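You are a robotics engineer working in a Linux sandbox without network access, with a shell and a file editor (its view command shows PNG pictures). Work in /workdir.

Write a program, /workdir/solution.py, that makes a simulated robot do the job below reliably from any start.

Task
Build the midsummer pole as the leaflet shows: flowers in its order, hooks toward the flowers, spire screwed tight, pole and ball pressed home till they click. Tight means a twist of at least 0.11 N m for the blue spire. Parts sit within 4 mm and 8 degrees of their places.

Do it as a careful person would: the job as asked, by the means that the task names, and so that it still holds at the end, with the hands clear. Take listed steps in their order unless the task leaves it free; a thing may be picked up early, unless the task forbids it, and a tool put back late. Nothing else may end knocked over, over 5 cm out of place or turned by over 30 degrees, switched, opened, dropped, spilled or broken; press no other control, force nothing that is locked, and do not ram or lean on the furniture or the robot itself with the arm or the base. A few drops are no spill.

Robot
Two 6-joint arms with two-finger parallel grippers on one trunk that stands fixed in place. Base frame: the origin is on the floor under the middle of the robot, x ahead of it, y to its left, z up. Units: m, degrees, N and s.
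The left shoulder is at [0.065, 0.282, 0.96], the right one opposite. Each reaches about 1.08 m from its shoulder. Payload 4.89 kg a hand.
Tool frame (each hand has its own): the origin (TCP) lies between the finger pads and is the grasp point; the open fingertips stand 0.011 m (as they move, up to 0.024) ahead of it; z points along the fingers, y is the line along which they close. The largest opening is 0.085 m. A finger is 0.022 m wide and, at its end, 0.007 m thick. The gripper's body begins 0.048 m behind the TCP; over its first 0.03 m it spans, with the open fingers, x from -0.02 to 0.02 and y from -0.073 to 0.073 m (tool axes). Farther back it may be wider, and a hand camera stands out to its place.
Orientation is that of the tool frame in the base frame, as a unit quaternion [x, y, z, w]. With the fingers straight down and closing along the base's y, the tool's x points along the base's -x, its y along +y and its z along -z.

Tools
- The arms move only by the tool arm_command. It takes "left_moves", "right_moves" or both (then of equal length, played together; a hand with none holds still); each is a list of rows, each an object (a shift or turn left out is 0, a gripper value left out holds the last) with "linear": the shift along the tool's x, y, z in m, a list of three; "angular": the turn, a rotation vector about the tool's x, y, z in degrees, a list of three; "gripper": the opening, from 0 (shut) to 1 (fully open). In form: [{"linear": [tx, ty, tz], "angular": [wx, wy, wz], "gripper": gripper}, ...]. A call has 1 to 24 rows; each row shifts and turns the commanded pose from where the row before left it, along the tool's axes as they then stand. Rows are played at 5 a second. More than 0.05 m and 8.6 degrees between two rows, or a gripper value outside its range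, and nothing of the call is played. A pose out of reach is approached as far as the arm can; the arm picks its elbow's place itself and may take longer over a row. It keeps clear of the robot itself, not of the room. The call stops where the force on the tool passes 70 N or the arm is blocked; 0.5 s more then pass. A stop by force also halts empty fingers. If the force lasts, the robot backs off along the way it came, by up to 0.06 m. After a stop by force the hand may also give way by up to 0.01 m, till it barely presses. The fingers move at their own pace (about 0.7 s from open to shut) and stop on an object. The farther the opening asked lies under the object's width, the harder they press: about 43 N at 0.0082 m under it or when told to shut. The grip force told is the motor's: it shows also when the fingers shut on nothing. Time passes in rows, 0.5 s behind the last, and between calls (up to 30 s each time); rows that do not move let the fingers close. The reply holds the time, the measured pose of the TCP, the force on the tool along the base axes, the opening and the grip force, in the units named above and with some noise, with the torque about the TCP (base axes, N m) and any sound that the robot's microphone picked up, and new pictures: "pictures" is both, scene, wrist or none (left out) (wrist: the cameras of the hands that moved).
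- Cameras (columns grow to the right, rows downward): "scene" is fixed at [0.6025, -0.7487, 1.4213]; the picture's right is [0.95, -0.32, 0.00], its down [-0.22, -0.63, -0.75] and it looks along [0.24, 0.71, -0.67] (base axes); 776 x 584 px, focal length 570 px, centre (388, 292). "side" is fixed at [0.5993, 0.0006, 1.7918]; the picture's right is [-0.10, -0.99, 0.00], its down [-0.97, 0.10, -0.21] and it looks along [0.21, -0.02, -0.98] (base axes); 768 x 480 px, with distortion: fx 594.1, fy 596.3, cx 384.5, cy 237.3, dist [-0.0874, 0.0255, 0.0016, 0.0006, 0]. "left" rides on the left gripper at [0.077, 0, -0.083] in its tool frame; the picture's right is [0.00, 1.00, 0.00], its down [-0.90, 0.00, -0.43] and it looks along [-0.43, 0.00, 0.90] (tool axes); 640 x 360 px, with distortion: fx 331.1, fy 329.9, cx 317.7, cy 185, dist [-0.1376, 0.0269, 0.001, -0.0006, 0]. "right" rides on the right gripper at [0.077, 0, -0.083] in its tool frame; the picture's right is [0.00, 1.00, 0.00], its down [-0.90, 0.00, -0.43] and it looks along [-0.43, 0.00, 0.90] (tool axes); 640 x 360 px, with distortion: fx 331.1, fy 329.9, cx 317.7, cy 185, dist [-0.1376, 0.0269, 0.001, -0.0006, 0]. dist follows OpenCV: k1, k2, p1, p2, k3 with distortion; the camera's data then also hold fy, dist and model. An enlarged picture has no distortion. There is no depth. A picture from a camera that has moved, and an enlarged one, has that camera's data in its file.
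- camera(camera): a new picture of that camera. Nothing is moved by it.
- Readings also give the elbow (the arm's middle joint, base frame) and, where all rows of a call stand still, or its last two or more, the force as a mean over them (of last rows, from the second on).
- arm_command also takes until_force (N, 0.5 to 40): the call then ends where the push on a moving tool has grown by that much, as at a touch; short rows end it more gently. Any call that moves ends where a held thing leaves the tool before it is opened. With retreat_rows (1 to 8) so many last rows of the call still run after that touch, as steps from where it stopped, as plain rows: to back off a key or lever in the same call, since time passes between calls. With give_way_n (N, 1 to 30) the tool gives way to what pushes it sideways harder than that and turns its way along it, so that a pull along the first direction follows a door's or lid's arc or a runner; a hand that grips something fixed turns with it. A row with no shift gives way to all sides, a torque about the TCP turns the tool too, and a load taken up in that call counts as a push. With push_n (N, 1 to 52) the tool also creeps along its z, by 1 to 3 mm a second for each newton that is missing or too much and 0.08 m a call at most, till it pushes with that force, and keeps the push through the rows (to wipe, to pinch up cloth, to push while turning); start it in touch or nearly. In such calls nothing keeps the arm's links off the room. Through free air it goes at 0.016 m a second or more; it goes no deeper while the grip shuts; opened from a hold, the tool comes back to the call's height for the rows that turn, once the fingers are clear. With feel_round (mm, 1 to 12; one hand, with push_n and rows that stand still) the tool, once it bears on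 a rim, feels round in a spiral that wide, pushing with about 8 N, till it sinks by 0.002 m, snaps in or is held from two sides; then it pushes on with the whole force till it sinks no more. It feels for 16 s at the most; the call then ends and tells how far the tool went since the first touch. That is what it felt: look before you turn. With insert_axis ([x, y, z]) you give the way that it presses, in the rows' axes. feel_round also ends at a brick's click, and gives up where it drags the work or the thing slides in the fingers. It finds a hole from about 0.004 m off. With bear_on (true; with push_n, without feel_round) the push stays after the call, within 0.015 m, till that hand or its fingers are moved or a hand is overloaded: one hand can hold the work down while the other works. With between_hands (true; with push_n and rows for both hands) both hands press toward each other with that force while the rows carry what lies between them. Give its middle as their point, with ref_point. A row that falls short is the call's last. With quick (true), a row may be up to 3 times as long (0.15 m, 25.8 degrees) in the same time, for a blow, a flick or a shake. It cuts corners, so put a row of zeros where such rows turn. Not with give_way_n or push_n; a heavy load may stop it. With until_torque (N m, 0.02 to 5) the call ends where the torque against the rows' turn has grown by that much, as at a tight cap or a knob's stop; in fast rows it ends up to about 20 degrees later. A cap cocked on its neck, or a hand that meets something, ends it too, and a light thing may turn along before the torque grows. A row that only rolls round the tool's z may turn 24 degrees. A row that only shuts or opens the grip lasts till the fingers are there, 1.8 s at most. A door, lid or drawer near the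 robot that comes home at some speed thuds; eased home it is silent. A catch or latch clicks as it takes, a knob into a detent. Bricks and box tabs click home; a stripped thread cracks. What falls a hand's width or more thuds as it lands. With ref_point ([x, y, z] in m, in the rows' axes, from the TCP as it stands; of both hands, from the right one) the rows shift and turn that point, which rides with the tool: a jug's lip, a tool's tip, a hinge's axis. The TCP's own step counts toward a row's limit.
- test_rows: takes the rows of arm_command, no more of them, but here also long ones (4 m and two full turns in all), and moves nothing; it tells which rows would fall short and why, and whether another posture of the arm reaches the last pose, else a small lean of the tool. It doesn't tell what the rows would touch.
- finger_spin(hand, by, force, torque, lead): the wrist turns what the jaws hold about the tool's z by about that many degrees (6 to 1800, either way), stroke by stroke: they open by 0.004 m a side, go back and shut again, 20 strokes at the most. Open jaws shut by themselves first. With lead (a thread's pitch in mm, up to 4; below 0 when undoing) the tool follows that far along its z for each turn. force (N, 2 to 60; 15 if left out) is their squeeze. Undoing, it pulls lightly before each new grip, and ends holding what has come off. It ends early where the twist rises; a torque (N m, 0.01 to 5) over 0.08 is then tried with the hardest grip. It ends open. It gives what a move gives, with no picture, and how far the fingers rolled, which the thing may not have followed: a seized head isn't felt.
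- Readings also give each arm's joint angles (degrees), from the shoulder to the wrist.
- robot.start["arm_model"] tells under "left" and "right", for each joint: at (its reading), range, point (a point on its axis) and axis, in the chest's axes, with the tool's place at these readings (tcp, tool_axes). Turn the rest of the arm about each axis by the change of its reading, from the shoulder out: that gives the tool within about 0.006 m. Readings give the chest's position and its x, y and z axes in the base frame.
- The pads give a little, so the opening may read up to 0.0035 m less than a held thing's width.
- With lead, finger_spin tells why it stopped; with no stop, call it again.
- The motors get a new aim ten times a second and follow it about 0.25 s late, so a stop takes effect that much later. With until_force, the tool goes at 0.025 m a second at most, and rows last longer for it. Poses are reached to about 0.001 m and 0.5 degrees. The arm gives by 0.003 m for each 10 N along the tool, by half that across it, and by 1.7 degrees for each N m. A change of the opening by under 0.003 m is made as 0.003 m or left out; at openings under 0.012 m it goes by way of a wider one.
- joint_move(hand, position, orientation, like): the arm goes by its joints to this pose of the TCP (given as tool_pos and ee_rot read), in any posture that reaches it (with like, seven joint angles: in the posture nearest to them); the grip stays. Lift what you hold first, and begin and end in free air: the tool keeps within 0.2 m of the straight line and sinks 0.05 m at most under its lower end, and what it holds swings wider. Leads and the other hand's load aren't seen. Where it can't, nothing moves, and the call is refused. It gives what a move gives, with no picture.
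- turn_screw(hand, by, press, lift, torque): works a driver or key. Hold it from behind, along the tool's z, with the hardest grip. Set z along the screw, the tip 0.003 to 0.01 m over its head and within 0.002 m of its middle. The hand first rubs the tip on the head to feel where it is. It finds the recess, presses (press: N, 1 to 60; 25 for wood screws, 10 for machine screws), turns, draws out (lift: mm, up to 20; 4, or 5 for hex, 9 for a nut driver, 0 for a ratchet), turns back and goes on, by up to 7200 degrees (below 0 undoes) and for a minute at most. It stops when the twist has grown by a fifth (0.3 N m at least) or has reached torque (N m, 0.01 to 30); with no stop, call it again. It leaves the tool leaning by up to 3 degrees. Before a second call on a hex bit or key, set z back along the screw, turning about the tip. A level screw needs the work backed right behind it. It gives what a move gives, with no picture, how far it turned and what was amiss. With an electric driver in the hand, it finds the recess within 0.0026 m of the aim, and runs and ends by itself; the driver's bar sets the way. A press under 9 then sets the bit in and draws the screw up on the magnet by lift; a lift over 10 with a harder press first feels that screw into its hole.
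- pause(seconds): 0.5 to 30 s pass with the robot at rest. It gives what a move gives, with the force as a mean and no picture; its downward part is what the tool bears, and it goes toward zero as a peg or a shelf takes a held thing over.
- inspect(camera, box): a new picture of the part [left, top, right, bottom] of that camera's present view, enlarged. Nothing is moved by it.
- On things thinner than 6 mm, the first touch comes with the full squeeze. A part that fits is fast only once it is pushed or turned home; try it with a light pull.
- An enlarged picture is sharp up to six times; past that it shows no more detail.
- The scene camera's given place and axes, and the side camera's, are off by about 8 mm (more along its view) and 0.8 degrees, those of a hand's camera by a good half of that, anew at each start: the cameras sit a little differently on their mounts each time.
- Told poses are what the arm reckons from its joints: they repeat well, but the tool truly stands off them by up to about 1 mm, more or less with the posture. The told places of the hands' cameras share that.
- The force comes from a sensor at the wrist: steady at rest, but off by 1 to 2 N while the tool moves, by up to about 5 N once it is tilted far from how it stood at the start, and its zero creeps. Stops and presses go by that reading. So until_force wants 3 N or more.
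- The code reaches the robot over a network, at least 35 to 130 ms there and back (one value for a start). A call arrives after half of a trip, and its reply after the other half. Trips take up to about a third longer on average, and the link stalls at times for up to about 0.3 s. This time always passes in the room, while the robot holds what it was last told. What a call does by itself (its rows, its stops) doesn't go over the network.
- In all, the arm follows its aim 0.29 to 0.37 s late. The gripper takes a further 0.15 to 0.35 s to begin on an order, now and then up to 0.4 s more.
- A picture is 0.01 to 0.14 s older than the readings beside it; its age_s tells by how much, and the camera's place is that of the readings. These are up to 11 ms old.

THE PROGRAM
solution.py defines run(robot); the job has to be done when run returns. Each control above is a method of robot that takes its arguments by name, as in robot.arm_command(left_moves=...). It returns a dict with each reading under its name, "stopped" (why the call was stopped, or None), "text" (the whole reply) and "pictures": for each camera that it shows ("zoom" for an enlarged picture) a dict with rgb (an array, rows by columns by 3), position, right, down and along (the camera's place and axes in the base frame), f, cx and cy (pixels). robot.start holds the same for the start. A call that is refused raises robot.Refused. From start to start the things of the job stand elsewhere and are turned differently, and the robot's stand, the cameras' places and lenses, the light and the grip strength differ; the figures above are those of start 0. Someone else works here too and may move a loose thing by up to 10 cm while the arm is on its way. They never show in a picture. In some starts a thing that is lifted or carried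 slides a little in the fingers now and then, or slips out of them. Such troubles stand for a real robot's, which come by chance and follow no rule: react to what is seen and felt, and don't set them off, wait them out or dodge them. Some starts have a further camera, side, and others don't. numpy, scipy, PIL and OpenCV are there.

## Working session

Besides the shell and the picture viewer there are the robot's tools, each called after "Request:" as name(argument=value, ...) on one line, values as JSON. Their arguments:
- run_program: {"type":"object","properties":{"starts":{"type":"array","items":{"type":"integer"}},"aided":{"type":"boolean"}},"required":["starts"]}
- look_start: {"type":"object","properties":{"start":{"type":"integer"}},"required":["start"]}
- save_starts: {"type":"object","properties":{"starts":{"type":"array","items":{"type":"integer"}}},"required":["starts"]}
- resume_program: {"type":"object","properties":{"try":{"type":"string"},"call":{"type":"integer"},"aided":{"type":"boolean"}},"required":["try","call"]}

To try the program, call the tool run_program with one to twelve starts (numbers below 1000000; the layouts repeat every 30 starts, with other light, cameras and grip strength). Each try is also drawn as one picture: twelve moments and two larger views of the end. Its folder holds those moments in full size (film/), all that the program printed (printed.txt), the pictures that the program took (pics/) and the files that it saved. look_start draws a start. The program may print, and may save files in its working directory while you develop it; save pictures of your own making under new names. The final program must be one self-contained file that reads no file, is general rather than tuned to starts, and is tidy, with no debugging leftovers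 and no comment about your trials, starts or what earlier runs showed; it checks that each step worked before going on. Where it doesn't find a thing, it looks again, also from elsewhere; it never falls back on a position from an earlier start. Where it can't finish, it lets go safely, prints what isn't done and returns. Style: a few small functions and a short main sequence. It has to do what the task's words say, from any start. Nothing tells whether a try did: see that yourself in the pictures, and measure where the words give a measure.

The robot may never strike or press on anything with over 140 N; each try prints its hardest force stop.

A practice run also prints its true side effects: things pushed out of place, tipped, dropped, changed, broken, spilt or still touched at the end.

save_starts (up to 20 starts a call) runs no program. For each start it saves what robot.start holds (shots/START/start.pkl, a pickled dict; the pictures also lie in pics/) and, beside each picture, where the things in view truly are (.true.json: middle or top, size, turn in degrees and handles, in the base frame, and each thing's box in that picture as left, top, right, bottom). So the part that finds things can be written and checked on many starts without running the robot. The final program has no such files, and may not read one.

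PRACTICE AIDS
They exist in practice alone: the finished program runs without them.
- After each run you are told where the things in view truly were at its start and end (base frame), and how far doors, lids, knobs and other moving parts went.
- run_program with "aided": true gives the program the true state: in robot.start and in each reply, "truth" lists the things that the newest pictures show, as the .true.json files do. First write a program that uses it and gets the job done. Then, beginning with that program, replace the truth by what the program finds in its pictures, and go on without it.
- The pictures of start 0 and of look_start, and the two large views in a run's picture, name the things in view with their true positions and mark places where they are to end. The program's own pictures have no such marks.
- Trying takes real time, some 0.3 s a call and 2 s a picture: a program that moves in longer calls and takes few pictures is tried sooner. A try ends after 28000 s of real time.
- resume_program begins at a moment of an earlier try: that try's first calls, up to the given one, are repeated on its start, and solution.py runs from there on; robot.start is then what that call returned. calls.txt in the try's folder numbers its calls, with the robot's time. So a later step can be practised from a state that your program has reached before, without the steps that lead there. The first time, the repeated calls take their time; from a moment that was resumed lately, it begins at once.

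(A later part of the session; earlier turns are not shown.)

```bash
cd /workdir/dev; ls; cat src/a_geometry.py src/b_kit.py
```

```text
build.sh
cal0.py
cal19.pkl
ed.py
ends.py
fake.py
held.py
kin.py
lib0.py
lib1.py
m1.png
m2.png
meas.py
mo.py
mont.py
o.sh
reach.py
reach2.py
show.sh
src
src_v1
src_v2
src_v3
src_v4
src_v5
t.py
t1.py
t10.py
t11.py
t12.py
t13.py
t14.py
t15.py
t16.py
t17.py
t18.py
t19.py
t2.py
t2b.py
t3.py
t4.py
t5.py
t6.py
t7.py
t8.py
t9.py
tv.py
yaws.py
z_dev.py
z_dev_v3.py
"""Builds the midsummer pole kit with two arms.

One arm carries each part while the other watches from the side. Parts are located by fitting
their outlines to the pictures of the hand cameras.

Poses are 4 x 4 matrices in the base frame. A part's own frame has its origin in the middle of
its underside, z up and x away from the robot.
"""
from dataclasses import dataclass
from functools import cache, cached_property
from itertools import product

import cv2
import numpy as np
from numpy.linalg import inv, norm
from scipy.linalg import block_diag
from scipy.ndimage import uniform_filter1d
from scipy.optimize import least_squares
from scipy.spatial import Delaunay, cKDTree
from scipy.spatial.distance import cdist
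from scipy.spatial.transform import Rotation

MM = 0.001
TABLE = 0.74


class Mishap(Exception):
    """A step did not work out."""


# ---------------------------------------------------------------- geometry

def shift(x=0.0, y=0.0, z=0.0):
    pose = np.eye(4)
    pose[:3, 3] = x, y, z
    return pose


def turn(axes, *degrees):
    pose = np.eye(4)
    pose[:3, :3] = Rotation.from_euler(axes, np.squeeze(degrees), degrees=True).as_matrix()
    return pose


def nudge(six):
    """The pose given by a shift and a rotation vector."""
    pose = shift(*six[:3])
    pose[:3, :3] = Rotation.from_rotvec(six[3:]).as_matrix()
    return pose


def as_six(pose):
    return np.r_[pose[:3, 3], Rotation.from_matrix(pose[:3, :3]).as_rotvec()]


def apply(pose, points):
    return np.asarray(points) @ pose[:3, :3].T + pose[:3, 3]


def close(first, second, millimetres, degrees):
    six = as_six(inv(first) @ second)
    return norm(six[:3]) <= millimetres * MM and norm(six[3:]) <= np.radians(degrees)


def aim(azimuth, tilt):
    """Tool orientation: fingers tilted from straight down toward the azimuth, camera underneath."""
    return turn('ZY', azimuth, 180 - tilt)


def heading(direction):
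    return np.degrees(np.arctan2(direction[1], direction[0]))


def route(start, end, bulge=(0, 0, 0), step=45):
    """Poses, at most a step (mm) apart, on a smooth way from start to end that swings out by the bulge."""
    way, bulge, down = (end - start)[:3, 3], np.array(bulge), aim(0, 0)
    first, last = (Rotation.from_matrix((pose @ down)[:3, :3]).as_euler('ZXY', degrees=True) for pose in (start, end))
    speed = max(norm(6 * u * (1 - u) * way + 3 * (1 - 2 * u) * bulge) for u in np.linspace(0, 1, 9))
    rows = int(max(speed / (step * MM), 1.5 * norm(last - first) / 7.5, 1)) + 1
    poses = []
    for u in np.linspace(0, 1, rows + 1)[1:]:
        share = u * u * (3 - 2 * u)
        poses.append(shift(*start[:3, 3] + share * way + 3 * u * (1 - u) * bulge)
                     @ turn('ZXY', first + share * (last - first)) @ down)
    return poses


def line(start, way, step):
    """Poses from start along the way (m), about step (mm) apart."""
    rows = int(np.ceil(norm(way) / (step * MM)))
    return [shift(*np.multiply(way, k / rows)) @ start for k in range(1, rows + 1)]


# ---------------------------------------------------------------- the kit (sizes in mm)

def block(xs, ys, zs):
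    return np.array(list(product(xs, ys, zs))) * MM


def square(*levels):
    """The corners of squares (half width, height) about the z axis."""
    return np.vstack([block((-half, half), (-half, half), (z,)) for half, z in levels])


def lathe(*rings, at=(0, 0), sides=24):
    """Points on rings (radius, height) about an upright axis."""
    angles = np.arange(sides) * 2 * np.pi / sides
    return np.array([(at[0] + r * np.cos(a), at[1] + r * np.sin(a), z) for r, z in rings for a in angles]) * MM


def globe(radius, height, lowest=0, step=15):
    angles = np.radians(range(lowest, 181, step))
    return lathe(*zip(radius * np.sin(angles), height - radius * np.cos(angles)), sides=360 // step)


def fingertips(opening):
    """How far the fingertips stand ahead of the TCP at this opening."""
    return 24 - 13 * (opening / 85) ** 1.7


@dataclass(eq=False)
class Grip:
    """One way to hold a part."""
    pose: np.ndarray    # of the tool, in the part's frame
    width: float
    opening: float      # before and after
    rank: float         # how poor it is for mounting


SPARE, UNFIT = 12, 100      # ranks of grips for parts that have fallen, and of those that only serve to move a part
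ANY_TILT = [sign * tilt for tilt in range(45, 180, 15) for sign in (1, -1)]


def grips(point, width, bite, tilts, azimuths=(0,), rank=0, frame=np.eye(4)):
    """Grips whose fingertips reach past the point by the bite. The tilts are in order of preference."""
    centre = shift(*np.multiply(point, MM)) @ frame
    return [Grip(centre @ aim(azimuth, tilt) @ shift(z=(bite - fingertips(width)) * MM), width, width + slack, rank + k + tight)
            for (k, tilt), azimuth, (slack, tight) in product(enumerate(tilts), azimuths, ((14, 0), (7, 6)))]


MARKS = ('hole', 'heart')   # flat pieces that lie inside a part's outline


@dataclass(eq=False)
class Kind:
    """What the program knows about one kind of part."""
    shape: list             # convex pieces, each a colour and its corners; the first is the body
    waist: float            # height of the body's middle
    grips: list = ()
    symmetry: int = 360     # turn about z that leaves it the same; 0 if it is round
    twins: list = ()        # further turns, about its middle, that leave it the same
    stands: float = 0       # height of its underside over the table, as supplied
    lies: tuple = ()        # tilts about y at which it can come to rest
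    depth: float = 18       # how far it goes in or on
    waits: tuple = (0, 22)  # where it is held to be measured: in front of its seat, and over its entry
    clicks: bool = False

    def middle(self, pose):
        return apply(pose, (0, 0, self.waist * MM))

    def filling(self, *colours):
        """Points that fill the part's pieces of these colours."""
        clouds = []
        for cloud in (cloud for colour, cloud in self.shape if colour in colours):
            low, high = cloud.min(0) / MM, cloud.max(0) / MM
            spacing = 7 if min(high[:2] - low[:2]) > 50 else 4
            grid = block(*[np.linspace(a, b, int((b - a) / spacing) + 2) for a, b in zip(low, high)])
            clouds += [cloud[::len(cloud) // 60 + 1], grid[Delaunay(cloud).find_simplex(grid, tol=1e-6) >= 0]]
        return np.vstack(clouds)

    @cached_property
    def solid(self):
        return self.filling(*{colour for colour, _ in self.shape} - set(MARKS))

    @cached_property
    def turns(self):
        middle = shift(z=self.waist * MM)
        return [middle @ twin @ turn('z', angle) @ inv(middle)
                for twin in (np.eye(4), *self.twins) for angle in range(0, 360, self.symmetry or 15)]

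    @cached_property
    def supplied(self):
        return shift(z=TABLE + self.stands * MM)

    @cached_property
    def rests(self):
        """Its poses on the bare table, with the middle over the origin."""
        poses = [turn('y', tilt) @ shift(z=-self.waist * MM) for tilt in (0,) * (not self.stands) + self.lies]
        return [shift(z=TABLE - apply(pose, self.solid)[:, 2].min()) @ pose for pose in poses]


def flower(colour):
    petals = [(colour, lathe((4.6, 47), (4.6, 57), at=(8.4 * np.sin(a), 8.4 * np.cos(a)), sides=12))
              for a in np.radians(range(0, 360, 60))]
    heart = [('heart', lathe((4.3, 58)))] * (colour == 'white')    # white petals hardly stand out from the table
    holds = (grips((0, 0, 52), 26, 8.3, (30, 38, 46), (0, 15, 30, 45)) + grips((0, 0, 52), 26, 4, ANY_TILT, rank=SPARE)
             + grips((0, 0, 32), 8, 3, ANY_TILT, rank=SPARE + 6))
    return Kind(petals + heart + [('wood', lathe((3, 0), (4, 1.5), (4, 47)))], 52, holds, 60, stands=6, lies=(80, 180))


def bar(half, hook, depth):
    hooks = [('wood', block(xs, (y - 2.5, y + 2.5), zs))
             for y in (hook, -hook) for xs, zs in (((-37, -11), (3, 8)), ((-41, -37), (3, 13)))]
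    holds = []
    for side in (-1, 1):
        for aside, (rank, tilt) in product((15, 30), enumerate((45, 55, 35))):
            point = (0, side * aside, 1.5 + 11 * np.sin(np.radians(tilt)))
            holds += grips(point, 22, 0, (-tilt,), (90 * side,), rank + aside / 15)
        for sign in (1, -1):
            holds += grips((-26, side * hook, 6.5), 5, -3, np.multiply((35, 50, 130, 145), sign), (90 - 90 * sign,), UNFIT)
    return Kind([('green', block((-11, 11), (-half, half), (0, 14)))] + hooks, 7, holds,
                lies=(90, 180), depth=depth, waits=(35, 20))


def wreath(radius):
    beads = [globe(4.75, 0, step=30) + np.array([0, np.sin(a), np.cos(a)]) * (radius - 4.2) * MM + (0, 0, radius * MM)
             for a in np.radians(range(0, 361, 20))]
    holds = (grips((0, 0, radius), 2 * radius, 4.5, (40, 46, 52))
             + grips((0, 0, radius), 2 * radius, 2.2, (80, -80, 90, -90), rank=SPARE))
    return Kind([('green', np.vstack(pair)) for pair in zip(beads, beads[1:])], radius, holds, 180,
                [turn('x', angle) for angle in range(15, 360, 15)], stands=6, lies=(90,), depth=radius - 7, waits=(34, 0))


def rack(depth, width, height):
    return Kind([('wood', block((-depth / 2, depth / 2), (-width / 2, width / 2), (0, height)))], height / 2, symmetry=180)


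FLOWER_ORDER = ('white', 'blue', 'yellow', 'pink', 'red', 'purple', 'orange')
FLOWER_HOLES = [(-66, 37 * k) for k in range(3, -4, -1)]
BIRCH_HOLES = [(20, 105), (20, -105)]
RACKS = rack(103, 230, 24), rack(89, 230, 24), rack(56, 270, 11)
FOOT = Kind([('green', block((-88, 48), (-135, 135), (6, 24))), ('hole', square((7.4, 24)))]
            + [('hole', lathe((4.4, 24), at=hole)) for hole in FLOWER_HOLES + BIRCH_HOLES], 24)
BIRCH = Kind([('green', lathe((4.5, 48), (12.3, 54), (16.4, 61), (16.8, 67), (15.5, 77), (12.6, 86), (7.3, 95), (2, 100.5))),
              ('pale', lathe((3, 0), (4, 1.5), (4, 48)))], 68,
             grips((0, 0, 66), 33, 9.4, (35, 43, 51)) + grips((0, 0, 66), 33, 8, ANY_TILT, rank=SPARE),
             symmetry=0, stands=6, lies=(79,))
POLE = Kind([('green', lathe((11.9, 18), (11.9, 162))), ('wood', square((6, 0), (7, 2), (7, 18))),
             ('wood', square((5, 162), (5, 231), (3.4, 233.5))), ('steel', lathe((2.6, 234), (2.6, 246), (1.5, 247.7)))], 90,
            grips((0, 0, 82), 24, 8.5, (46, 52), range(0, 90, 15))
            + grips((0, 0, 110), 24, 4.5, (60, -60, 75, -75, 90, -90), range(0, 90, 15), SPARE),
            symmetry=90, stands=6, lies=(90,), clicks=True)
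SLEEVE = Kind([('green', lathe((12, 0), (12, 46)))], 23,
              grips((0, 0, 35), 23, 8.6, (35, 43, 51)) + grips((0, 0, 31), 23, 4.5, ANY_TILT[:8], rank=SPARE)
              + grips((0, 0, 23), 46, 5, (0,), rank=UNFIT, frame=turn('x', 90)),
              symmetry=0, twins=[turn('x', 180)], lies=(90,), depth=72)
SPIRE = Kind([('blue', lathe((13, 0), (13.6, 1), (13.6, 16), (7.1, 36))), ('wood', lathe((3.5, 36), (3.5, 46), (2.3, 48)))], 10,
             grips((1, 0, 19.5), 27, 8.1, (33,)) + grips((0, 0, 13), 27, 5, ANY_TILT, rank=UNFIT),
             symmetry=0, lies=(90, 108), depth=12)
BALL = Kind([('yellow', globe(12.6, 14.1, 45)), ('yellow', lathe((8.6, 0), (8.6, 5)))], 14.1,
            grips((0, 0, 14.4), 25.4, 6.9, (35, 42)) + grips((0, 0, 14.1), 25.4, 5, ANY_TILT, rank=SPARE),
            symmetry=0, lies=(72, 110, 145, 180), depth=12, clicks=True)
LONG_BAR, SHORT_BAR = BARS = bar(104, 92, 86), bar(54, 42, 26)
LARGE_WREATH, SMALL_WREATH = wreath(25.3), wreath(20.4)


@dataclass(eq=False)
class Part:
    name: str
    kind: Kind
    parent: 'Part' = None
    offset: tuple = ()          # of its seat from the parent's origin
    found: np.ndarray = None    # where it was last seen
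    placed: bool = False
    slack: tuple = (0,) * 6     # how it sits off its seat, within its play

    @property
    def seat(self):
        return self.parent.pose @ shift(*np.multiply(self.offset, MM))

    @property
    def pose(self):
        return self.seat @ nudge(self.slack) if self.placed else self.found

    def settle(self, pose):
        """Notes that it is mounted, and just how."""
        self.slack, self.placed = as_six(inv(self.seat) @ pose) * (1, 1, 0, 0, 0, 1), True


def leaflet():
    """The foot, and the parts in the order in which the leaflet mounts them."""
    foot = Part('foot', FOOT)
    pole = Part('pole', POLE, foot, (0, 0, 6))
    long_bar, short_bar = Part('long bar', LONG_BAR, pole, (0, 0, 162)), Part('short bar', SHORT_BAR, pole, (0, 0, 222))
    spire = Part('spire', SPIRE, pole, (0, 0, 236))
    return foot, [
        *(Part(f'{colour} flower', flower(colour), foot, (*hole, 6)) for colour, hole in zip(FLOWER_ORDER, FLOWER_HOLES)),
        *(Part(f'{side} birch', BIRCH, foot, (*hole, 6)) for side, hole in zip(('left', 'right'), BIRCH_HOLES)),
        pole, long_bar, Part('sleeve', SLEEVE, pole, (0, 0, 176)), short_bar, spire, Part('ball', BALL, spire, (0, 0, 36)),
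        Part('large left wreath', LARGE_WREATH, long_bar, (-25, 92, -34.8)),
        Part('large right wreath', LARGE_WREATH, long_bar, (-25, -92, -34.8)),
        Part('small left wreath', SMALL_WREATH, short_bar, (-25, 42, -25)),
        Part('small right wreath', SMALL_WREATH, short_bar, (-25, -42, -25))]
```

```bash
cd /workdir/dev; cat src/c_vision.py
```

```text
# ---------------------------------------------------------------- seeing

# hue from, hue to, saturation from, saturation to, least brightness (the table's being 1)
COLOURS = {
    'green': (62, 150, .27, 1, .04), 'wood': (20, 64, .15, .56, .15), 'blue': (205, 240, .38, 1, .04),
    'purple': (252, 300, .3, 1, .04), 'pink': (312, 352, .2, 1, .2), 'red': (-8, 12, .6, 1, .12),
    'orange': (15, 32, .58, 1, .12), 'yellow': (34, 60, .52, 1, .08), 'white': (0, 360, 0, .2, .4),
    'pale': (0, 360, 0, .28, .25), 'heart': (34, 60, .3, 1, .2), 'steel': (0, 360, 0, .3, 0),
}


def camera_pose(picture):
    pose = shift(*picture['position'])
    pose[:3, :3] = Rotation.from_matrix(np.transpose([picture[axis] for axis in ('right', 'down', 'along')])).as_matrix()
    return pose


def sample(image, pixels, outside=0):
    pixels = np.float32(pixels)
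    return cv2.remap(image, pixels[..., 0], pixels[..., 1], cv2.INTER_LINEAR, borderValue=outside)


class View:
    """One enlarged picture, sorted into colours."""

    def __init__(self, picture, mount, grey, distance):
        self.told, self.f = camera_pose(picture), picture['f']
        self.pose = self.told @ mount
        self.centre = np.array([picture['cx'], picture['cy']])
        self.pixel = distance / self.f
        rgb = cv2.GaussianBlur(picture['rgb'].astype(np.float32), (0, 0), 0.8)
        plain = (rgb.min(2) > .75 * rgb.max(2)) & (rgb.max(2) > 70)
        self.grey = np.median(rgb[plain], 0) if grey is None else grey
        self.rgb = rgb / self.grey
        self.hue, self.saturation, self.brightness = cv2.split(cv2.cvtColor(self.rgb, cv2.COLOR_RGB2HSV))
        self.masks = {'gripper': np.float32((self.brightness < .45) & (self.saturation < .25))}

    def flattened(self, image, operation, size):
        """The image without its dark or bright spots that are smaller than size (mm)."""
        width = int(min(size * MM / self.pixel, 200)) | 1
        return cv2.morphologyEx(image, operation, np.ones((width, width)))

    def mask(self, colour):
        if colour not in self.masks:
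            if colour == 'hole':
                inside = ((self.brightness < .8 * self.flattened(self.brightness, cv2.MORPH_CLOSE, 30))
                          & (self.mask('green') + self.mask('gripper') > 0))
            elif colour == 'bright':
                whiteness = self.rgb.min(2)
                inside = (whiteness > 1.1 * self.flattened(whiteness, cv2.MORPH_OPEN, 36)) & (self.mask('white') > 0)
            else:
                first, last, dull, vivid, dark = COLOURS[colour]
                inside = (((self.hue - first) % 360 <= last - first) & (self.brightness >= dark)
                          & (self.saturation >= dull) & (self.saturation <= vivid))
            self.masks[colour] = np.float32(inside)
        return self.masks[colour]

    def project(self, points, pose=np.eye(4)):
        seen = apply(inv(self.pose) @ pose, points)
        return seen[..., :2] / np.maximum(seen[..., 2:], .02) * self.f + self.centre


def outline(shape, pose, view):
    """The shape's outline in a view, by colour: points in the shape's frame, and outward normals."""
    cover = np.zeros(view.hue.shape, np.uint8)
    rims = {}
    for colour, cloud in shape:
        pixels = view.project(cloud, pose)
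        ring = cv2.convexHull(np.float32(pixels), returnPoints=False)[:, 0]
        ring = np.r_[ring, ring[0]]
        sides = np.diff(pixels[ring], axis=0)
        way = np.r_[0, np.cumsum(norm(sides, axis=1))]
        marks = np.linspace(0, way[-1], int(np.clip(way[-1] * view.pixel / (1.5 * MM), 16, 200)), False)
        along = sides[np.searchsorted(way, marks, 'right') - 1]
        points = np.stack([np.interp(marks, way, cloud[ring, k]) for k in range(3)], 1)
        normals = along[:, ::-1] * (1, -1) / norm(along, axis=1)[:, None]
        rims.setdefault(colour, []).append(np.c_[points, normals])
        if colour not in MARKS:
            cv2.fillConvexPoly(cover, np.int32(pixels[ring] * 16), 1, shift=4)
    for colour, rim in rims.items():
        points, normals = np.hsplit(np.vstack(rim), [3])
        beyond = np.rint(view.project(points, pose) + 2 * normals).astype(int)
        keep = ((beyond >= 4) & (beyond < np.array(cover.shape[::-1]) - 4)).all(1)
        if colour not in MARKS:
            keep[keep] = cover[beyond[keep, 1], beyond[keep, 0]] == 0
        if keep.any():
            yield colour, points[keep], normals[keep]


def edges(shape, pose, view, span):
    """Looks across the outline, up to span (m) either way, for an edge with the right colour inside.

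    Gives the outline's points, their normals, the pixels of their edges, and the number of
    points that the gripper does not hide.
    """
    found, looked = [np.zeros((0, 7))], 0
    step = max(span / view.pixel / 8, .6)
    places = np.arange(-9, 10)
    for colour, points, normals in outline(shape, pose, view):
        pixels = view.project(points, pose)
        lines = pixels[:, None] + np.arange(-11.5, 12)[:, None] * step * normals[:, None]
        rgb = sample(view.rgb, lines)
        inside, hidden, tone = (uniform_filter1d(values, 3, axis=1)[:, 1:-1] for values in (
            sample(view.mask(colour), lines), sample(view.mask('gripper'), lines, 1), np.log(rgb + .1)))
        change = tone[:, 3:] - tone[:, :-3]
        contrast = norm(change - .7 * change.mean(2, keepdims=True), axis=2)    # shading counts for less than tint
        strength = inside[:, :-3] * (1 - .5 * inside[:, 3:]) * contrast / (contrast + .1)
        best = np.argmax(strength - .015 * np.abs(places), 1)
        rows = np.arange(len(best))
        near = best[:, None] + np.arange(5)
        steepness = np.sum(np.diff(rgb, axis=1) ** 2, 2)[rows[:, None], near] ** 2 + 1e-12
        offset = np.average(near - 11, 1, steepness) * step
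        sharp = strength[rows, best] > .22
        if colour != 'hole':
            sharp &= hidden[rows, best + 3] < .6
            looked -= np.sum((hidden[:, 12] > .5) & ~sharp)
        looked += len(rows)
        found.append(np.c_[points, normals, pixels + offset[:, None] * normals][sharp])
    return *np.hsplit(np.vstack(found), [3, 5]), looked


def misses(pose, view, points, normals, pixels):
    """How far (m) the outline stands off the edges, and how that changes with the pose."""
    local = inv(view.pose) @ pose
    seen = apply(local, points)
    flat = seen[:, :2] / seen[:, 2:]
    miss = np.sum((flat - (pixels - view.centre) / view.f) * normals, 1) * seen[:, 2]
    slope = np.c_[normals, -np.sum(normals * flat, 1)] @ local[:3, :3]
    return miss, np.c_[slope, np.cross(points, slope)]


@dataclass
class Match:
    """A fitted pose. For each view: the outline points that match, those looked for, and its drift."""
    pose: np.ndarray = None
    matched: np.ndarray = 0
    looked: np.ndarray = 0
    drifts: list = ()

    @property
    def share(self):
        return np.sum(self.matched) / (np.sum(self.looked) + 10)


def fit(shape, guess, views, frame, freedom, spans=(8, 8, 5, 3, 2, 1.2, 1.2), drift=0):
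    """Moves the shape onto its edges in the views.

    freedom tells how far it may stray from the guess along and about the frame's axes (mm, degrees),
    drift how far each view may see it sideways of where the others do (mm).
    """
    spread = np.r_[np.multiply(freedom[:3], MM), np.radians(freedom[3:]), [drift * MM] * 2 * len(views)]
    stiffness = 1 / np.maximum(spread, 1e-6) ** 2
    shape = [(colour, apply(inv(frame) @ guess, cloud)) for colour, cloud in shape]
    pose, sideways, drifts = frame, np.zeros((len(views), 2)), [np.eye(4)] * len(views)
    for span in np.multiply(spans, MM):
        points, normals, pixels, looked = zip(*(edges(shape, own @ pose, view, span) for view, own in zip(views, drifts)))
        for _ in range(2):
            each, slopes = zip(*map(misses, drifts @ pose, views, points, normals, pixels))
            miss, slope = np.concatenate(each), np.c_[np.vstack(slopes), block_diag(*normals)]
            weight = 1 / (1 + (3 * miss / span) ** 2) ** 2 / MM ** 2
            pull = slope.T @ (weight * miss) + stiffness * np.r_[as_six(inv(frame) @ pose), sideways.ravel()]
            step = -np.linalg.solve(slope.T * weight @ slope + np.diag(stiffness), pull)
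            pose, sideways = pose @ nudge(step[:6]), sideways + step[6:].reshape(-1, 2)
            drifts = [shift(*view.pose[:3, :2] @ way) for view, way in zip(views, sideways)]
    matched = [np.sum(np.abs(miss) < max(.7 * MM, 1.2 * view.pixel)) for miss, view in zip(each, views)]
    return Match(pose @ inv(frame) @ guess, matched, looked, drifts)


def best_of(matches):
    return max(matches, key=lambda match: match.share, default=Match())


def refit(shape, guess, views, frame, freedom, jumps, drift=0):
    """The best of a close fit at the guess and of wider ones that start from these jumps of the frame."""
    return best_of([fit(shape, guess, views, frame, freedom, (3, 3, 2, 1.2, 1.2), drift)]
                   + [fit(shape, frame @ jump @ inv(frame) @ guess, views, frame @ jump, freedom, drift=drift)
                      for jump in jumps])


def fit_resting(kind, guess, views):
    """Fits a part that rests on something. Only a fallen one that is seen from several sides may leave its level."""
    fallen = guess[2, 2] < .99
    free = fallen and len(views) > 1
    frame = shift(*kind.middle(guess)) @ turn('z', heading(guess[:3, 2]))
    freedom = (15, 15, 4 * free, 5 * bool(free and kind.symmetry), 10 * free, 30 * bool(fallen or kind.symmetry))
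    angles = range(0, kind.symmetry, 20) if 0 < kind.symmetry <= 90 else (0,)
    return best_of(fit(kind.shape, guess @ turn('z', angle), views, frame, freedom, (14, 9, 6, 3, 2, 1.2, 1.2))
                   for angle in angles)


CELL = 3
GRID = block(range(540, 1180, CELL), range(-640, 640, CELL), (0,)).reshape(214, -1, 3)


def occupancy(colour, z, views):
    """For each cell of the grid at the level z, the share of the views that show the colour there."""
    pixels = [view.project(GRID + (0, 0, z)) for view in views]
    votes = sum(sample(view.mask(colour), spots) for view, spots in zip(views, pixels))
    voters = sum(1 - sample(view.mask('gripper'), spots, 1) for view, spots in zip(views, pixels))
    return votes / (voters + 2)


def guesses(kind, rest, views, mask):
    """Poses at which the section of the part's body fills a patch of the mask, with none of it around."""
    z = kind.middle(rest)[2]
    filled = occupancy(mask, z, views)
    body = apply(rest, kind.filling(kind.shape[0][0]))
    section = body[np.abs(body[:, 2] - z) < 4 * MM]
    radius = int(norm(section[:, :2], axis=1).max() / MM / CELL)
    margin = 3 + radius // 8
    half = radius + margin + 2
    period = kind.symmetry if rest[2, 2] > .99 else 360
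    long = radius > 5 and period >= 180
    yaws, scores = range(0, 180, 6) if long else (0,), []
    for yaw in yaws:
        inner = np.zeros((2 * half + 1,) * 2, np.float32)
        inner[tuple(np.rint(apply(turn('z', yaw), section)[:, :2].T / MM / CELL + half).astype(int))] = 1
        inner = cv2.morphologyEx(inner, cv2.MORPH_CLOSE, np.ones((3, 3)))
        outer = cv2.dilate(inner, np.ones((2 * margin + 1,) * 2)) - inner
        scores.append(cv2.filter2D(filled, -1, inner / inner.sum() - outer / outer.sum()))
    score, yaw = np.max(scores, 0), np.take(yaws, np.argmax(scores, 0))
    peaks = (score == cv2.dilate(score, np.ones((13, 13)))) & (score > max(.3 * score.max(), .05))
    centre = shift(*section.mean(0)[:2])
    for k in np.argsort(-score[peaks])[:16]:
        for extra in range(0, 360, 180 if long else 45) if period == 360 else (0,):
            yield shift(*GRID[peaks][k]) @ turn('z', yaw[peaks][k]) @ centre @ turn('z', extra) @ inv(centre) @ rest


def search(kind, views, rests=(), possible=lambda pose: True):
    """Places where the views may show such a part, standing as supplied or in one of the rests."""
    colour = kind.shape[0][0]
    masks = {'white': ['bright'], 'green': ['green', 'hole'][:1 + bool(rests)]}.get(colour, [colour])
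    return [fit_resting(kind, guess, views) for rest in (kind.supplied, *rests) for mask in masks
            for guess in guesses(kind, rest, views, mask) if possible(guess)]


def calibrate(foot, views_by_arm):
    """Finds how the cameras truly sit on their hands from views of the foot; gives the mounts and the foot's pose."""
    spread = np.r_[np.tile([4 * MM] * 3 + [np.radians(.5)] * 3, 2), 1, 1, 1]
    views = sum(views_by_arm, [])

    def unpack(values):
        mounts = [nudge(six) for six in values[:12].reshape(2, 6)]
        for mount, own in zip(mounts, views_by_arm):
            for view in own:
                view.pose = view.told @ mount
        return mounts, foot @ nudge(np.r_[values[12:14], 0, 0, 0, values[14]])

    def errors(values):
        pose = unpack(values)[1]
        return np.concatenate([misses(pose, view, *seen[:3])[0] / MM for view, seen in zip(views, found)]
                              + [2 * values / spread])

    values = np.zeros(15)
    for span in (14, 14, 8, 4, 2, 1.5):
        pose = unpack(values)[1]
        found = [edges(FOOT.shape, pose, view, span * MM) for view in views]
        values = least_squares(errors, values, x_scale=MM, loss='cauchy', f_scale=span / 4).x
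    return unpack(values)
```

```bash
cd /workdir/dev; cat src/d_arm.py src/e_bench.py
```

```text
# ---------------------------------------------------------------- arms

REACH = 0.812               # longest way from shoulder to wrist that is used
STANDOFF = shift(z=-.06)    # from where a hand comes to a grip, and to where it draws back


@cache
def gripper_boxes(opening):
    """The gripper as boxes in the tool frame (lowest and highest corner), for an opening in mm."""
    half, tip = opening / 2, fingertips(max(opening - 12, 0))
    finger = [((-11, half, tip - 8), (11, half + 7, tip)), ((-11, half, tip - 37), (11, half + 12.5, tip - 8)),
              ((-14, half, -48), (14, half + 24, tip - 37))]
    other = [((a[0], -b[1], a[2]), (b[0], -a[1], b[2])) for a, b in finger]
    body = [((-20, -73, -85), (20, 73, -48)), ((-56, -73, -300), (45, 73, -85)), ((45, -22, -124), (104, 22, -90))]
    return np.array(finger + other + body) * MM


def gap(points, pose, boxes):
    """The least distance from boxes that ride on the pose to the points; the table, being well known, counts less."""
    local = apply(inv(pose), points)
    local = local[((local > boxes.min((0, 1)) - .03) & (local < boxes.max((0, 1)) + .03)).all(1), None]
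    lowest = pose[2, 3] + (boxes * pose[2, :3]).min(1).sum(1).min()
    return min(np.maximum(boxes[:, 0] - local, local - boxes[:, 1]).max(2).min(initial=.03), lowest - TABLE + 4 * MM
               if lowest > TABLE - MM else -1)


class Arm:
    """One arm with its hand and its camera."""

    def __init__(self, robot, side):
        self.robot, self.side, self.outward = robot, side, 1 if side == 'left' else -1
        self.read(robot.start)
        self.heard = ''
        self.home = shift(.58, .36 * self.outward, 1.06) @ aim(-20 * self.outward, 20)
        self.lens = robot.start['pictures'][side]
        self.camera = inv(self.pose) @ camera_pose(self.lens)
        self.mount, self.grey = np.eye(4), None
        self.part = self.grip = self.hold = None    # what it holds, how, and the tool's pose in that part's frame

    @property
    def holding(self):
        return self.part is not None and 1 < self.opening < self.grip.width + 4

    def read(self, reply):
        self.pose = shift(*reply[f'{self.side}_tool_pos'])
        self.pose[:3, :3] = Rotation.from_quat(reply[f'{self.side}_ee_rot']).as_matrix()
        self.opening = reply[f'{self.side}_opening'] / MM
        self.twist = reply[f'{self.side}_ft_torque'][2]

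    def follow(self, poses, opening=None, **options):
        """Plays the poses as rows; tells whether nothing stopped it."""
        steps = [as_six(inv(before) @ pose) for before, pose in zip([self.pose] + poses, poses)]
        rows = [{'linear': step[:3].tolist(), 'angular': np.degrees(step[3:]).tolist()} for step in steps]
        if opening is not None:
            rows[0]['gripper'] = opening / 85
        for first in range(0, len(rows), 24):
            reply = self.robot.arm_command(**{f'{self.side}_moves': rows[first:first + 24]}, **options)
            self.read(reply)
            self.heard += reply['text'].partition('heard')[2]
            if reply['stopped']:
                return False
        return True

    def move(self, target, bulge=(0, 0, 0), **options):
        return self.follow(route(self.pose, target, bulge, 28 if self.part else 45) + [target], **options)

    def set_fingers(self, opening):
        self.follow([self.pose], opening)

    def eye_on(self, point, distance, azimuth, tilt):
        """The tool pose from which the camera looks at the point."""
        return shift(*point) @ aim(azimuth, tilt) @ shift(*-apply(self.camera, (0, 0, distance)))

    def view(self, point, height):
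        """An enlarged picture of the point that is at least so high (m) there, if the lens allows."""
        seen = apply(inv(self.pose @ self.camera), point)
        size = np.array(self.lens['rgb'].shape[1::-1])
        half = size / 2 * min(height / seen[2] * self.lens['f'] / size[1], 1)
        centre = np.clip(seen[:2] / seen[2] * self.lens['f'] + (self.lens['cx'], self.lens['cy']), half, size - half)
        reply = self.robot.inspect(camera=self.side, box=[round(edge) for edge in (*centre - half, *centre + half)])
        view = View(reply['pictures']['zoom'], self.mount, self.grey, seen[2])
        self.grey = view.grey
        return view

    def posture(self, pose):
        """For a tool pose: the way from shoulder to wrist, the last joint's angle, and points along the arm."""
        along = pose[:3, 2]
        hand = pose[:3, 3] - .242 * along
        shoulder = np.array([.06, .42 * self.outward, .96])
        way = hand - shoulder
        pan = np.arctan2(way[1], way[0]) + self.outward * np.arcsin(min(.133 / norm(way[:2]), 1))
        across = np.array([-np.sin(pan), np.cos(pan), 0])
        link = np.cross(along, across) / norm(np.cross(along, across))
        wrist = hand - .1 * link + .133 * self.outward * across
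        points = [*np.linspace(pose[:3, 3], hand, 4), hand - .1 * link, *np.linspace(wrist, shoulder, 6)[:3]]
        return norm(wrist - shoulder), heading((-link @ pose[:3, 0], link @ pose[:3, 1])), np.array(points)

    def strain(self, pose):
        """How awkward a tool pose is; over 100 if the arm cannot take it."""
        stretch, roll, points = self.posture(pose)
        sideways = abs(pose[:3, 2] @ (points[5] - points[4])) > .12     # the wrist's axes would fall in line
        impossible = stretch > REACH or abs(roll) > 160 or sideways or points[4, 2] < TABLE + .08
        return abs(roll) / 60 + 100 * max(stretch - .77, 0) + 100 * impossible

    def room(self, pose, opening, points):
        """How far gripper and wrist stand from the points."""
        wrist = cdist(self.posture(pose)[2][4:7], points[points[:, 2] > TABLE + .1]).min(initial=1) - .07
        return min(gap(points, pose, gripper_boxes(round(opening))), wrist)


# ---------------------------------------------------------------- the bench

# Points looked at from above: x, y (both for the left hand), azimuth and tilt. Later rounds look from elsewhere.
LOOKOUTS = [((.84, .27, -45, 6), (.98, .27, 0, 8), (.77, .20, 0, -12)),
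            ((.72, .08, 10, -12), (.90, .42, -20, 10), (.88, .02, -70, 15))]
CALIBRATION = ((-20, 8), (15, 30), (-60, 40))     # azimuths and tilts from which the foot is looked at
ELBOW_ROOM = .17    # least distance between the two arms' middle lines


class Bench:
    """The two arms, the parts, and what is known about where they are."""

    def __init__(self, robot):
        self.arms = [Arm(robot, 'left'), Arm(robot, 'right')]
        self.foot, self.parts = leaflet()
        self.racks = [Part('rack', kind) for kind in RACKS]

    def other(self, arm):
        return self.arms[arm is self.arms[0]]

    def obstacles(self, without=None):
        absent = [without] + [arm.part for arm in self.arms]
        return np.vstack([apply(part.pose, part.kind.solid) for part in [self.foot] + self.racks + self.parts
                          if part.pose is not None and part not in absent] or [np.zeros((0, 3))])

    def apart(self, arm, pose):
        """How far the arm is from the other one when its tool has that pose."""
        other = self.other(arm)
        return cdist(arm.posture(pose)[2], other.posture(other.pose)[2]).min()

    def clear_way(self, arm, target, opening):
        """The bulge of the shortest way to the target that is in reach and keeps clear of things."""
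        points = self.obstacles()

        def room(pose):
            free = min(arm.room(pose, opening, points), self.apart(arm, pose) - ELBOW_ROOM + .025)
            if not arm.part:
                return free
            load = np.array([[arm.part.kind.solid.min(0), arm.part.kind.solid.max(0)]])
            return min(free, gap(points, pose @ inv(arm.hold), load))

        ends = [(end[:3, 3], room(end) - 2 * MM) for end in (arm.pose, target)]
        options = []
        for back, rise in sorted(product((0, .1, .2, .3), (0, .05, .1, .16, .24, .32)), key=norm):
            fault = 0
            for pose in route(arm.pose, target, (-back, 0, rise))[:-1]:
                wanted = min(.025, *(free + .1 * norm(pose[:3, 3] - end) for end, free in ends))
                fault += max(wanted - room(pose), 0) + .01 * (arm.strain(pose) > 100)
            options.append((fault, (-back, 0, rise)))
            if not fault:
                break
        return min(options)[1]

    def travel(self, arm, target, opening=None):
        """Moves a hand through free air, after sending the other hand home if it is in the way."""
        other = self.other(arm)
        if min(self.apart(arm, pose) for pose in route(arm.pose, target)) < ELBOW_ROOM and not other.part:
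            other.move(other.home, self.clear_way(other, other.home, other.opening))
        if not arm.move(target, self.clear_way(arm, target, opening or arm.opening), opening=opening):
            raise Mishap(f'the {arm.side} arm was stopped on its way')

    def look(self, arm, point, distance, azimuth, tilt, height=1):
        """A picture of the point; the hand leans more or keeps farther off where it has to."""
        points = self.obstacles()
        poses = [arm.eye_on(point, distance + farther, azimuth * arm.outward, tilt + more)
                 for more, farther in product((0, 15, 30), (0, .06, .12))]
        self.travel(arm, min(poses, key=lambda pose: arm.strain(pose) > 100 or arm.room(pose, 85, points) < .02))
        return arm.view(point, height)

    def overviews(self):
        """Yields rounds of pictures of the whole table."""
        for lookouts in LOOKOUTS:
            yield [self.look(arm, (x, y * arm.outward - .04, TABLE), .45, azimuth, tilt)
                   for arm in self.arms for x, y, azimuth, tilt in lookouts]

    def vacancy(self, kind):
        """A test of whether such a part, at some pose, would rest on something without being in it."""
        tree = cKDTree(self.obstacles())

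        def vacant(pose):
            body = apply(pose, kind.solid)
            below = (*kind.middle(pose)[:2], body[:, 2].min())
            borne = below[2] < TABLE + .012 or tree.query(below)[0] < 6 * MM
            return borne and np.mean(tree.query(body, distance_upper_bound=4 * MM)[0] < 1) < .4
        return vacant

    def take_stock(self, views):
        """Finds the racks and the loose parts that stand as supplied, the surest first."""
        loose = self.racks + [part for part in self.parts if not part.placed]
        for part in loose:
            part.found = None
        matches = [(kind, match) for kind in dict.fromkeys(part.kind for part in loose)
                   for match in search(kind, views, possible=self.vacancy(kind)) if match.share > .38]
        for kind, match in sorted(matches, key=lambda pair: -pair[1].share):
            part = next((part for part in loose if part.kind is kind and part.found is None), None)
            if part and self.vacancy(kind)(match.pose):
                part.found = match.pose

    def find(self, part):
        """Looks for a part that is not where it was: it may lie any way up on the table, the foot or a rack."""
        kind, size = part.kind, .06 + np.ptp(part.kind.solid, axis=0).max()
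        rests = [shift(z=level * MM) @ rest for level in (0, 24) for rest in kind.rests]
        for views in self.overviews():
            self.take_stock(views)
            part.found = None
            vacant = self.vacancy(kind)
            leads = sorted(search(kind, views, rests, vacant), key=lambda match: -match.share)
            spots = [kind.middle(match.pose) for match in leads if match.share > .2 and vacant(match.pose)]
            for spot in [spot for k, spot in enumerate(spots) if cdist([spot], spots[:k] or [(0, 0, 0)]).min() > .03][:3]:
                arm = self.arms[int(spot[1] < self.foot.pose[1, 3])]
                closer = [self.look(arm, spot, .24, azimuth, tilt, size) for azimuth, tilt in ((-55, 20), (0, -5), (45, 15))]
                matches = search(kind, closer, rests, lambda pose: norm(kind.middle(pose) - spot) < .04 and vacant(pose))
                match = best_of(match for match in matches if vacant(match.pose))
                if match.share > .4:
                    part.found = match.pose
                    return
        raise Mishap(f'the {part.name} is not found')

    def find_foot(self, views):
        """Looks for the foot anew, near where it was."""
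        before = self.foot.pose
        match = best_of([fit_resting(FOOT, before, views)]
                        + search(FOOT, views, possible=lambda pose: close(pose, before, 150, 60)))
        if match.share > .2:
            self.foot.found = match.pose

    def survey(self):
        """Calibrates the cameras on the foot, then finds the parts."""
        for views in self.overviews():
            foot = best_of(match for view in views for match in search(FOOT, [view]))
            if foot.share > .3:
                break
        else:
            raise Mishap('the foot is not found')
        closer = [[self.look(arm, apply(foot.pose, (-.02, 0, .024)), .32, azimuth, tilt, .22)
                   for azimuth, tilt in CALIBRATION] for arm in self.arms]
        guess = max(foot.pose, foot.pose @ shift(-.04) @ turn('z', 180),
                    key=lambda pose: sum(fit_resting(FOOT, pose, [view]).share for view in sum(closer, [])))
        mounts, self.foot.found = calibrate(guess, [closer[0] + views[:3], closer[1] + views[3:]])
        for arm, mount in zip(self.arms, mounts):
            arm.mount = mount
        self.take_stock(views)


# ---------------------------------------------------------------- choosing a grip

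@dataclass
class Plan:
    """How to move a part from one pose to another."""
    cost: float
    arm: Arm = None
    grip: Grip = None
    take: np.ndarray = None         # the tool's pose on the part at the first pose
    hold: np.ndarray = None         # and at the second, which may differ by a symmetry of the part
    stopover: np.ndarray = None     # the second pose, if it is not the seat


def handling(bench, part, pose, rise=45):
    """A function that tells how well an arm can use a grip on the part at that pose: the cost, and the tool's pose on it."""
    points = np.vstack([bench.obstacles(without=part), apply(pose, part.kind.solid)])
    points = points[norm(points - pose[:3, 3], axis=1) < .45]

    @cache
    def best(arm, grip):
        options = [(100, None)]
        for hold in (symmetry @ grip.pose for symmetry in part.kind.turns):
            tool = pose @ hold
            if abs(tool[2, 1]) < .3 and tool[2, 2] < .1:
                cost = max(arm.strain(tool), arm.strain(shift(z=rise * MM) @ tool)) + 30 * abs(tool[2, 1])
                if cost < 100:
                    room = min(arm.room(at, grip.opening, points) for at in (tool, tool @ STANDOFF)) / MM
                    options.append((cost + max(5 - room, 0) ** 2 + 100 * (room < 1), hold))
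        return min(options, key=lambda option: option[0])
    return best


def cheapest(bench, part, here, there, mounting=True):
    """The best plan from one handling to another."""
    best = Plan(100)
    for grip, arm in product(sorted(part.kind.grips, key=lambda grip: grip.rank), bench.arms):
        cost = grip.rank / (1 if mounting else 10) + 5 - 10 * part.pose[1, 3] * arm.outward
        if cost < best.cost and cost + here(arm, grip)[0] < best.cost:
            (first, take), (second, hold) = here(arm, grip), there(arm, grip)
            best = min(best, Plan(cost + first + second, arm, grip, take, hold), key=lambda plan: plan.cost)
    return best


def stopovers(bench, part):
    """Yields poses in which the part could be put down on free patches of the table."""
    tree = cKDTree(bench.obstacles(without=part)[:, :2])
    spots = list(block((700, 750, 800), range(-440, 441, 40), (0,)))
    spots.sort(key=lambda spot: norm((spot - part.pose[:3, 3])[:2]) - 5 * min(tree.query(spot[:2])[0], .1))
    for spot, rest, yaw in product(spots[:6], part.kind.rests, sorted(range(-180, 180, 30), key=abs)):
        pose = shift(*spot) @ turn('z', yaw) @ rest
        body = apply(pose, part.kind.solid)[:, :2]
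        if tree.query(body)[0].min() > .015 and body[:, 0].min() > .63:
            yield pose


def plan(bench, part):
    """The best plan that takes the part to its seat, or else to a stopover where it can be gripped anew."""
    here, seat = handling(bench, part, part.pose), handling(bench, part, part.seat, part.kind.depth + 3)
    best = cheapest(bench, part, here, seat)
    for pose in stopovers(bench, part) if best.cost > 45 else ():
        between = handling(bench, part, pose)
        first = cheapest(bench, part, here, between, mounting=False)
        if first.arm:
            first.cost += 5 + min(cheapest(bench, part, between, seat).cost, 50 - 10 * pose[2, 2])
            first.stopover = pose
            best = min(best, first, key=lambda plan: plan.cost)
        if best.cost < 45:
            break
    if not best.arm:
        raise Mishap(f'there is no room to take the {part.name}')
    return best
```

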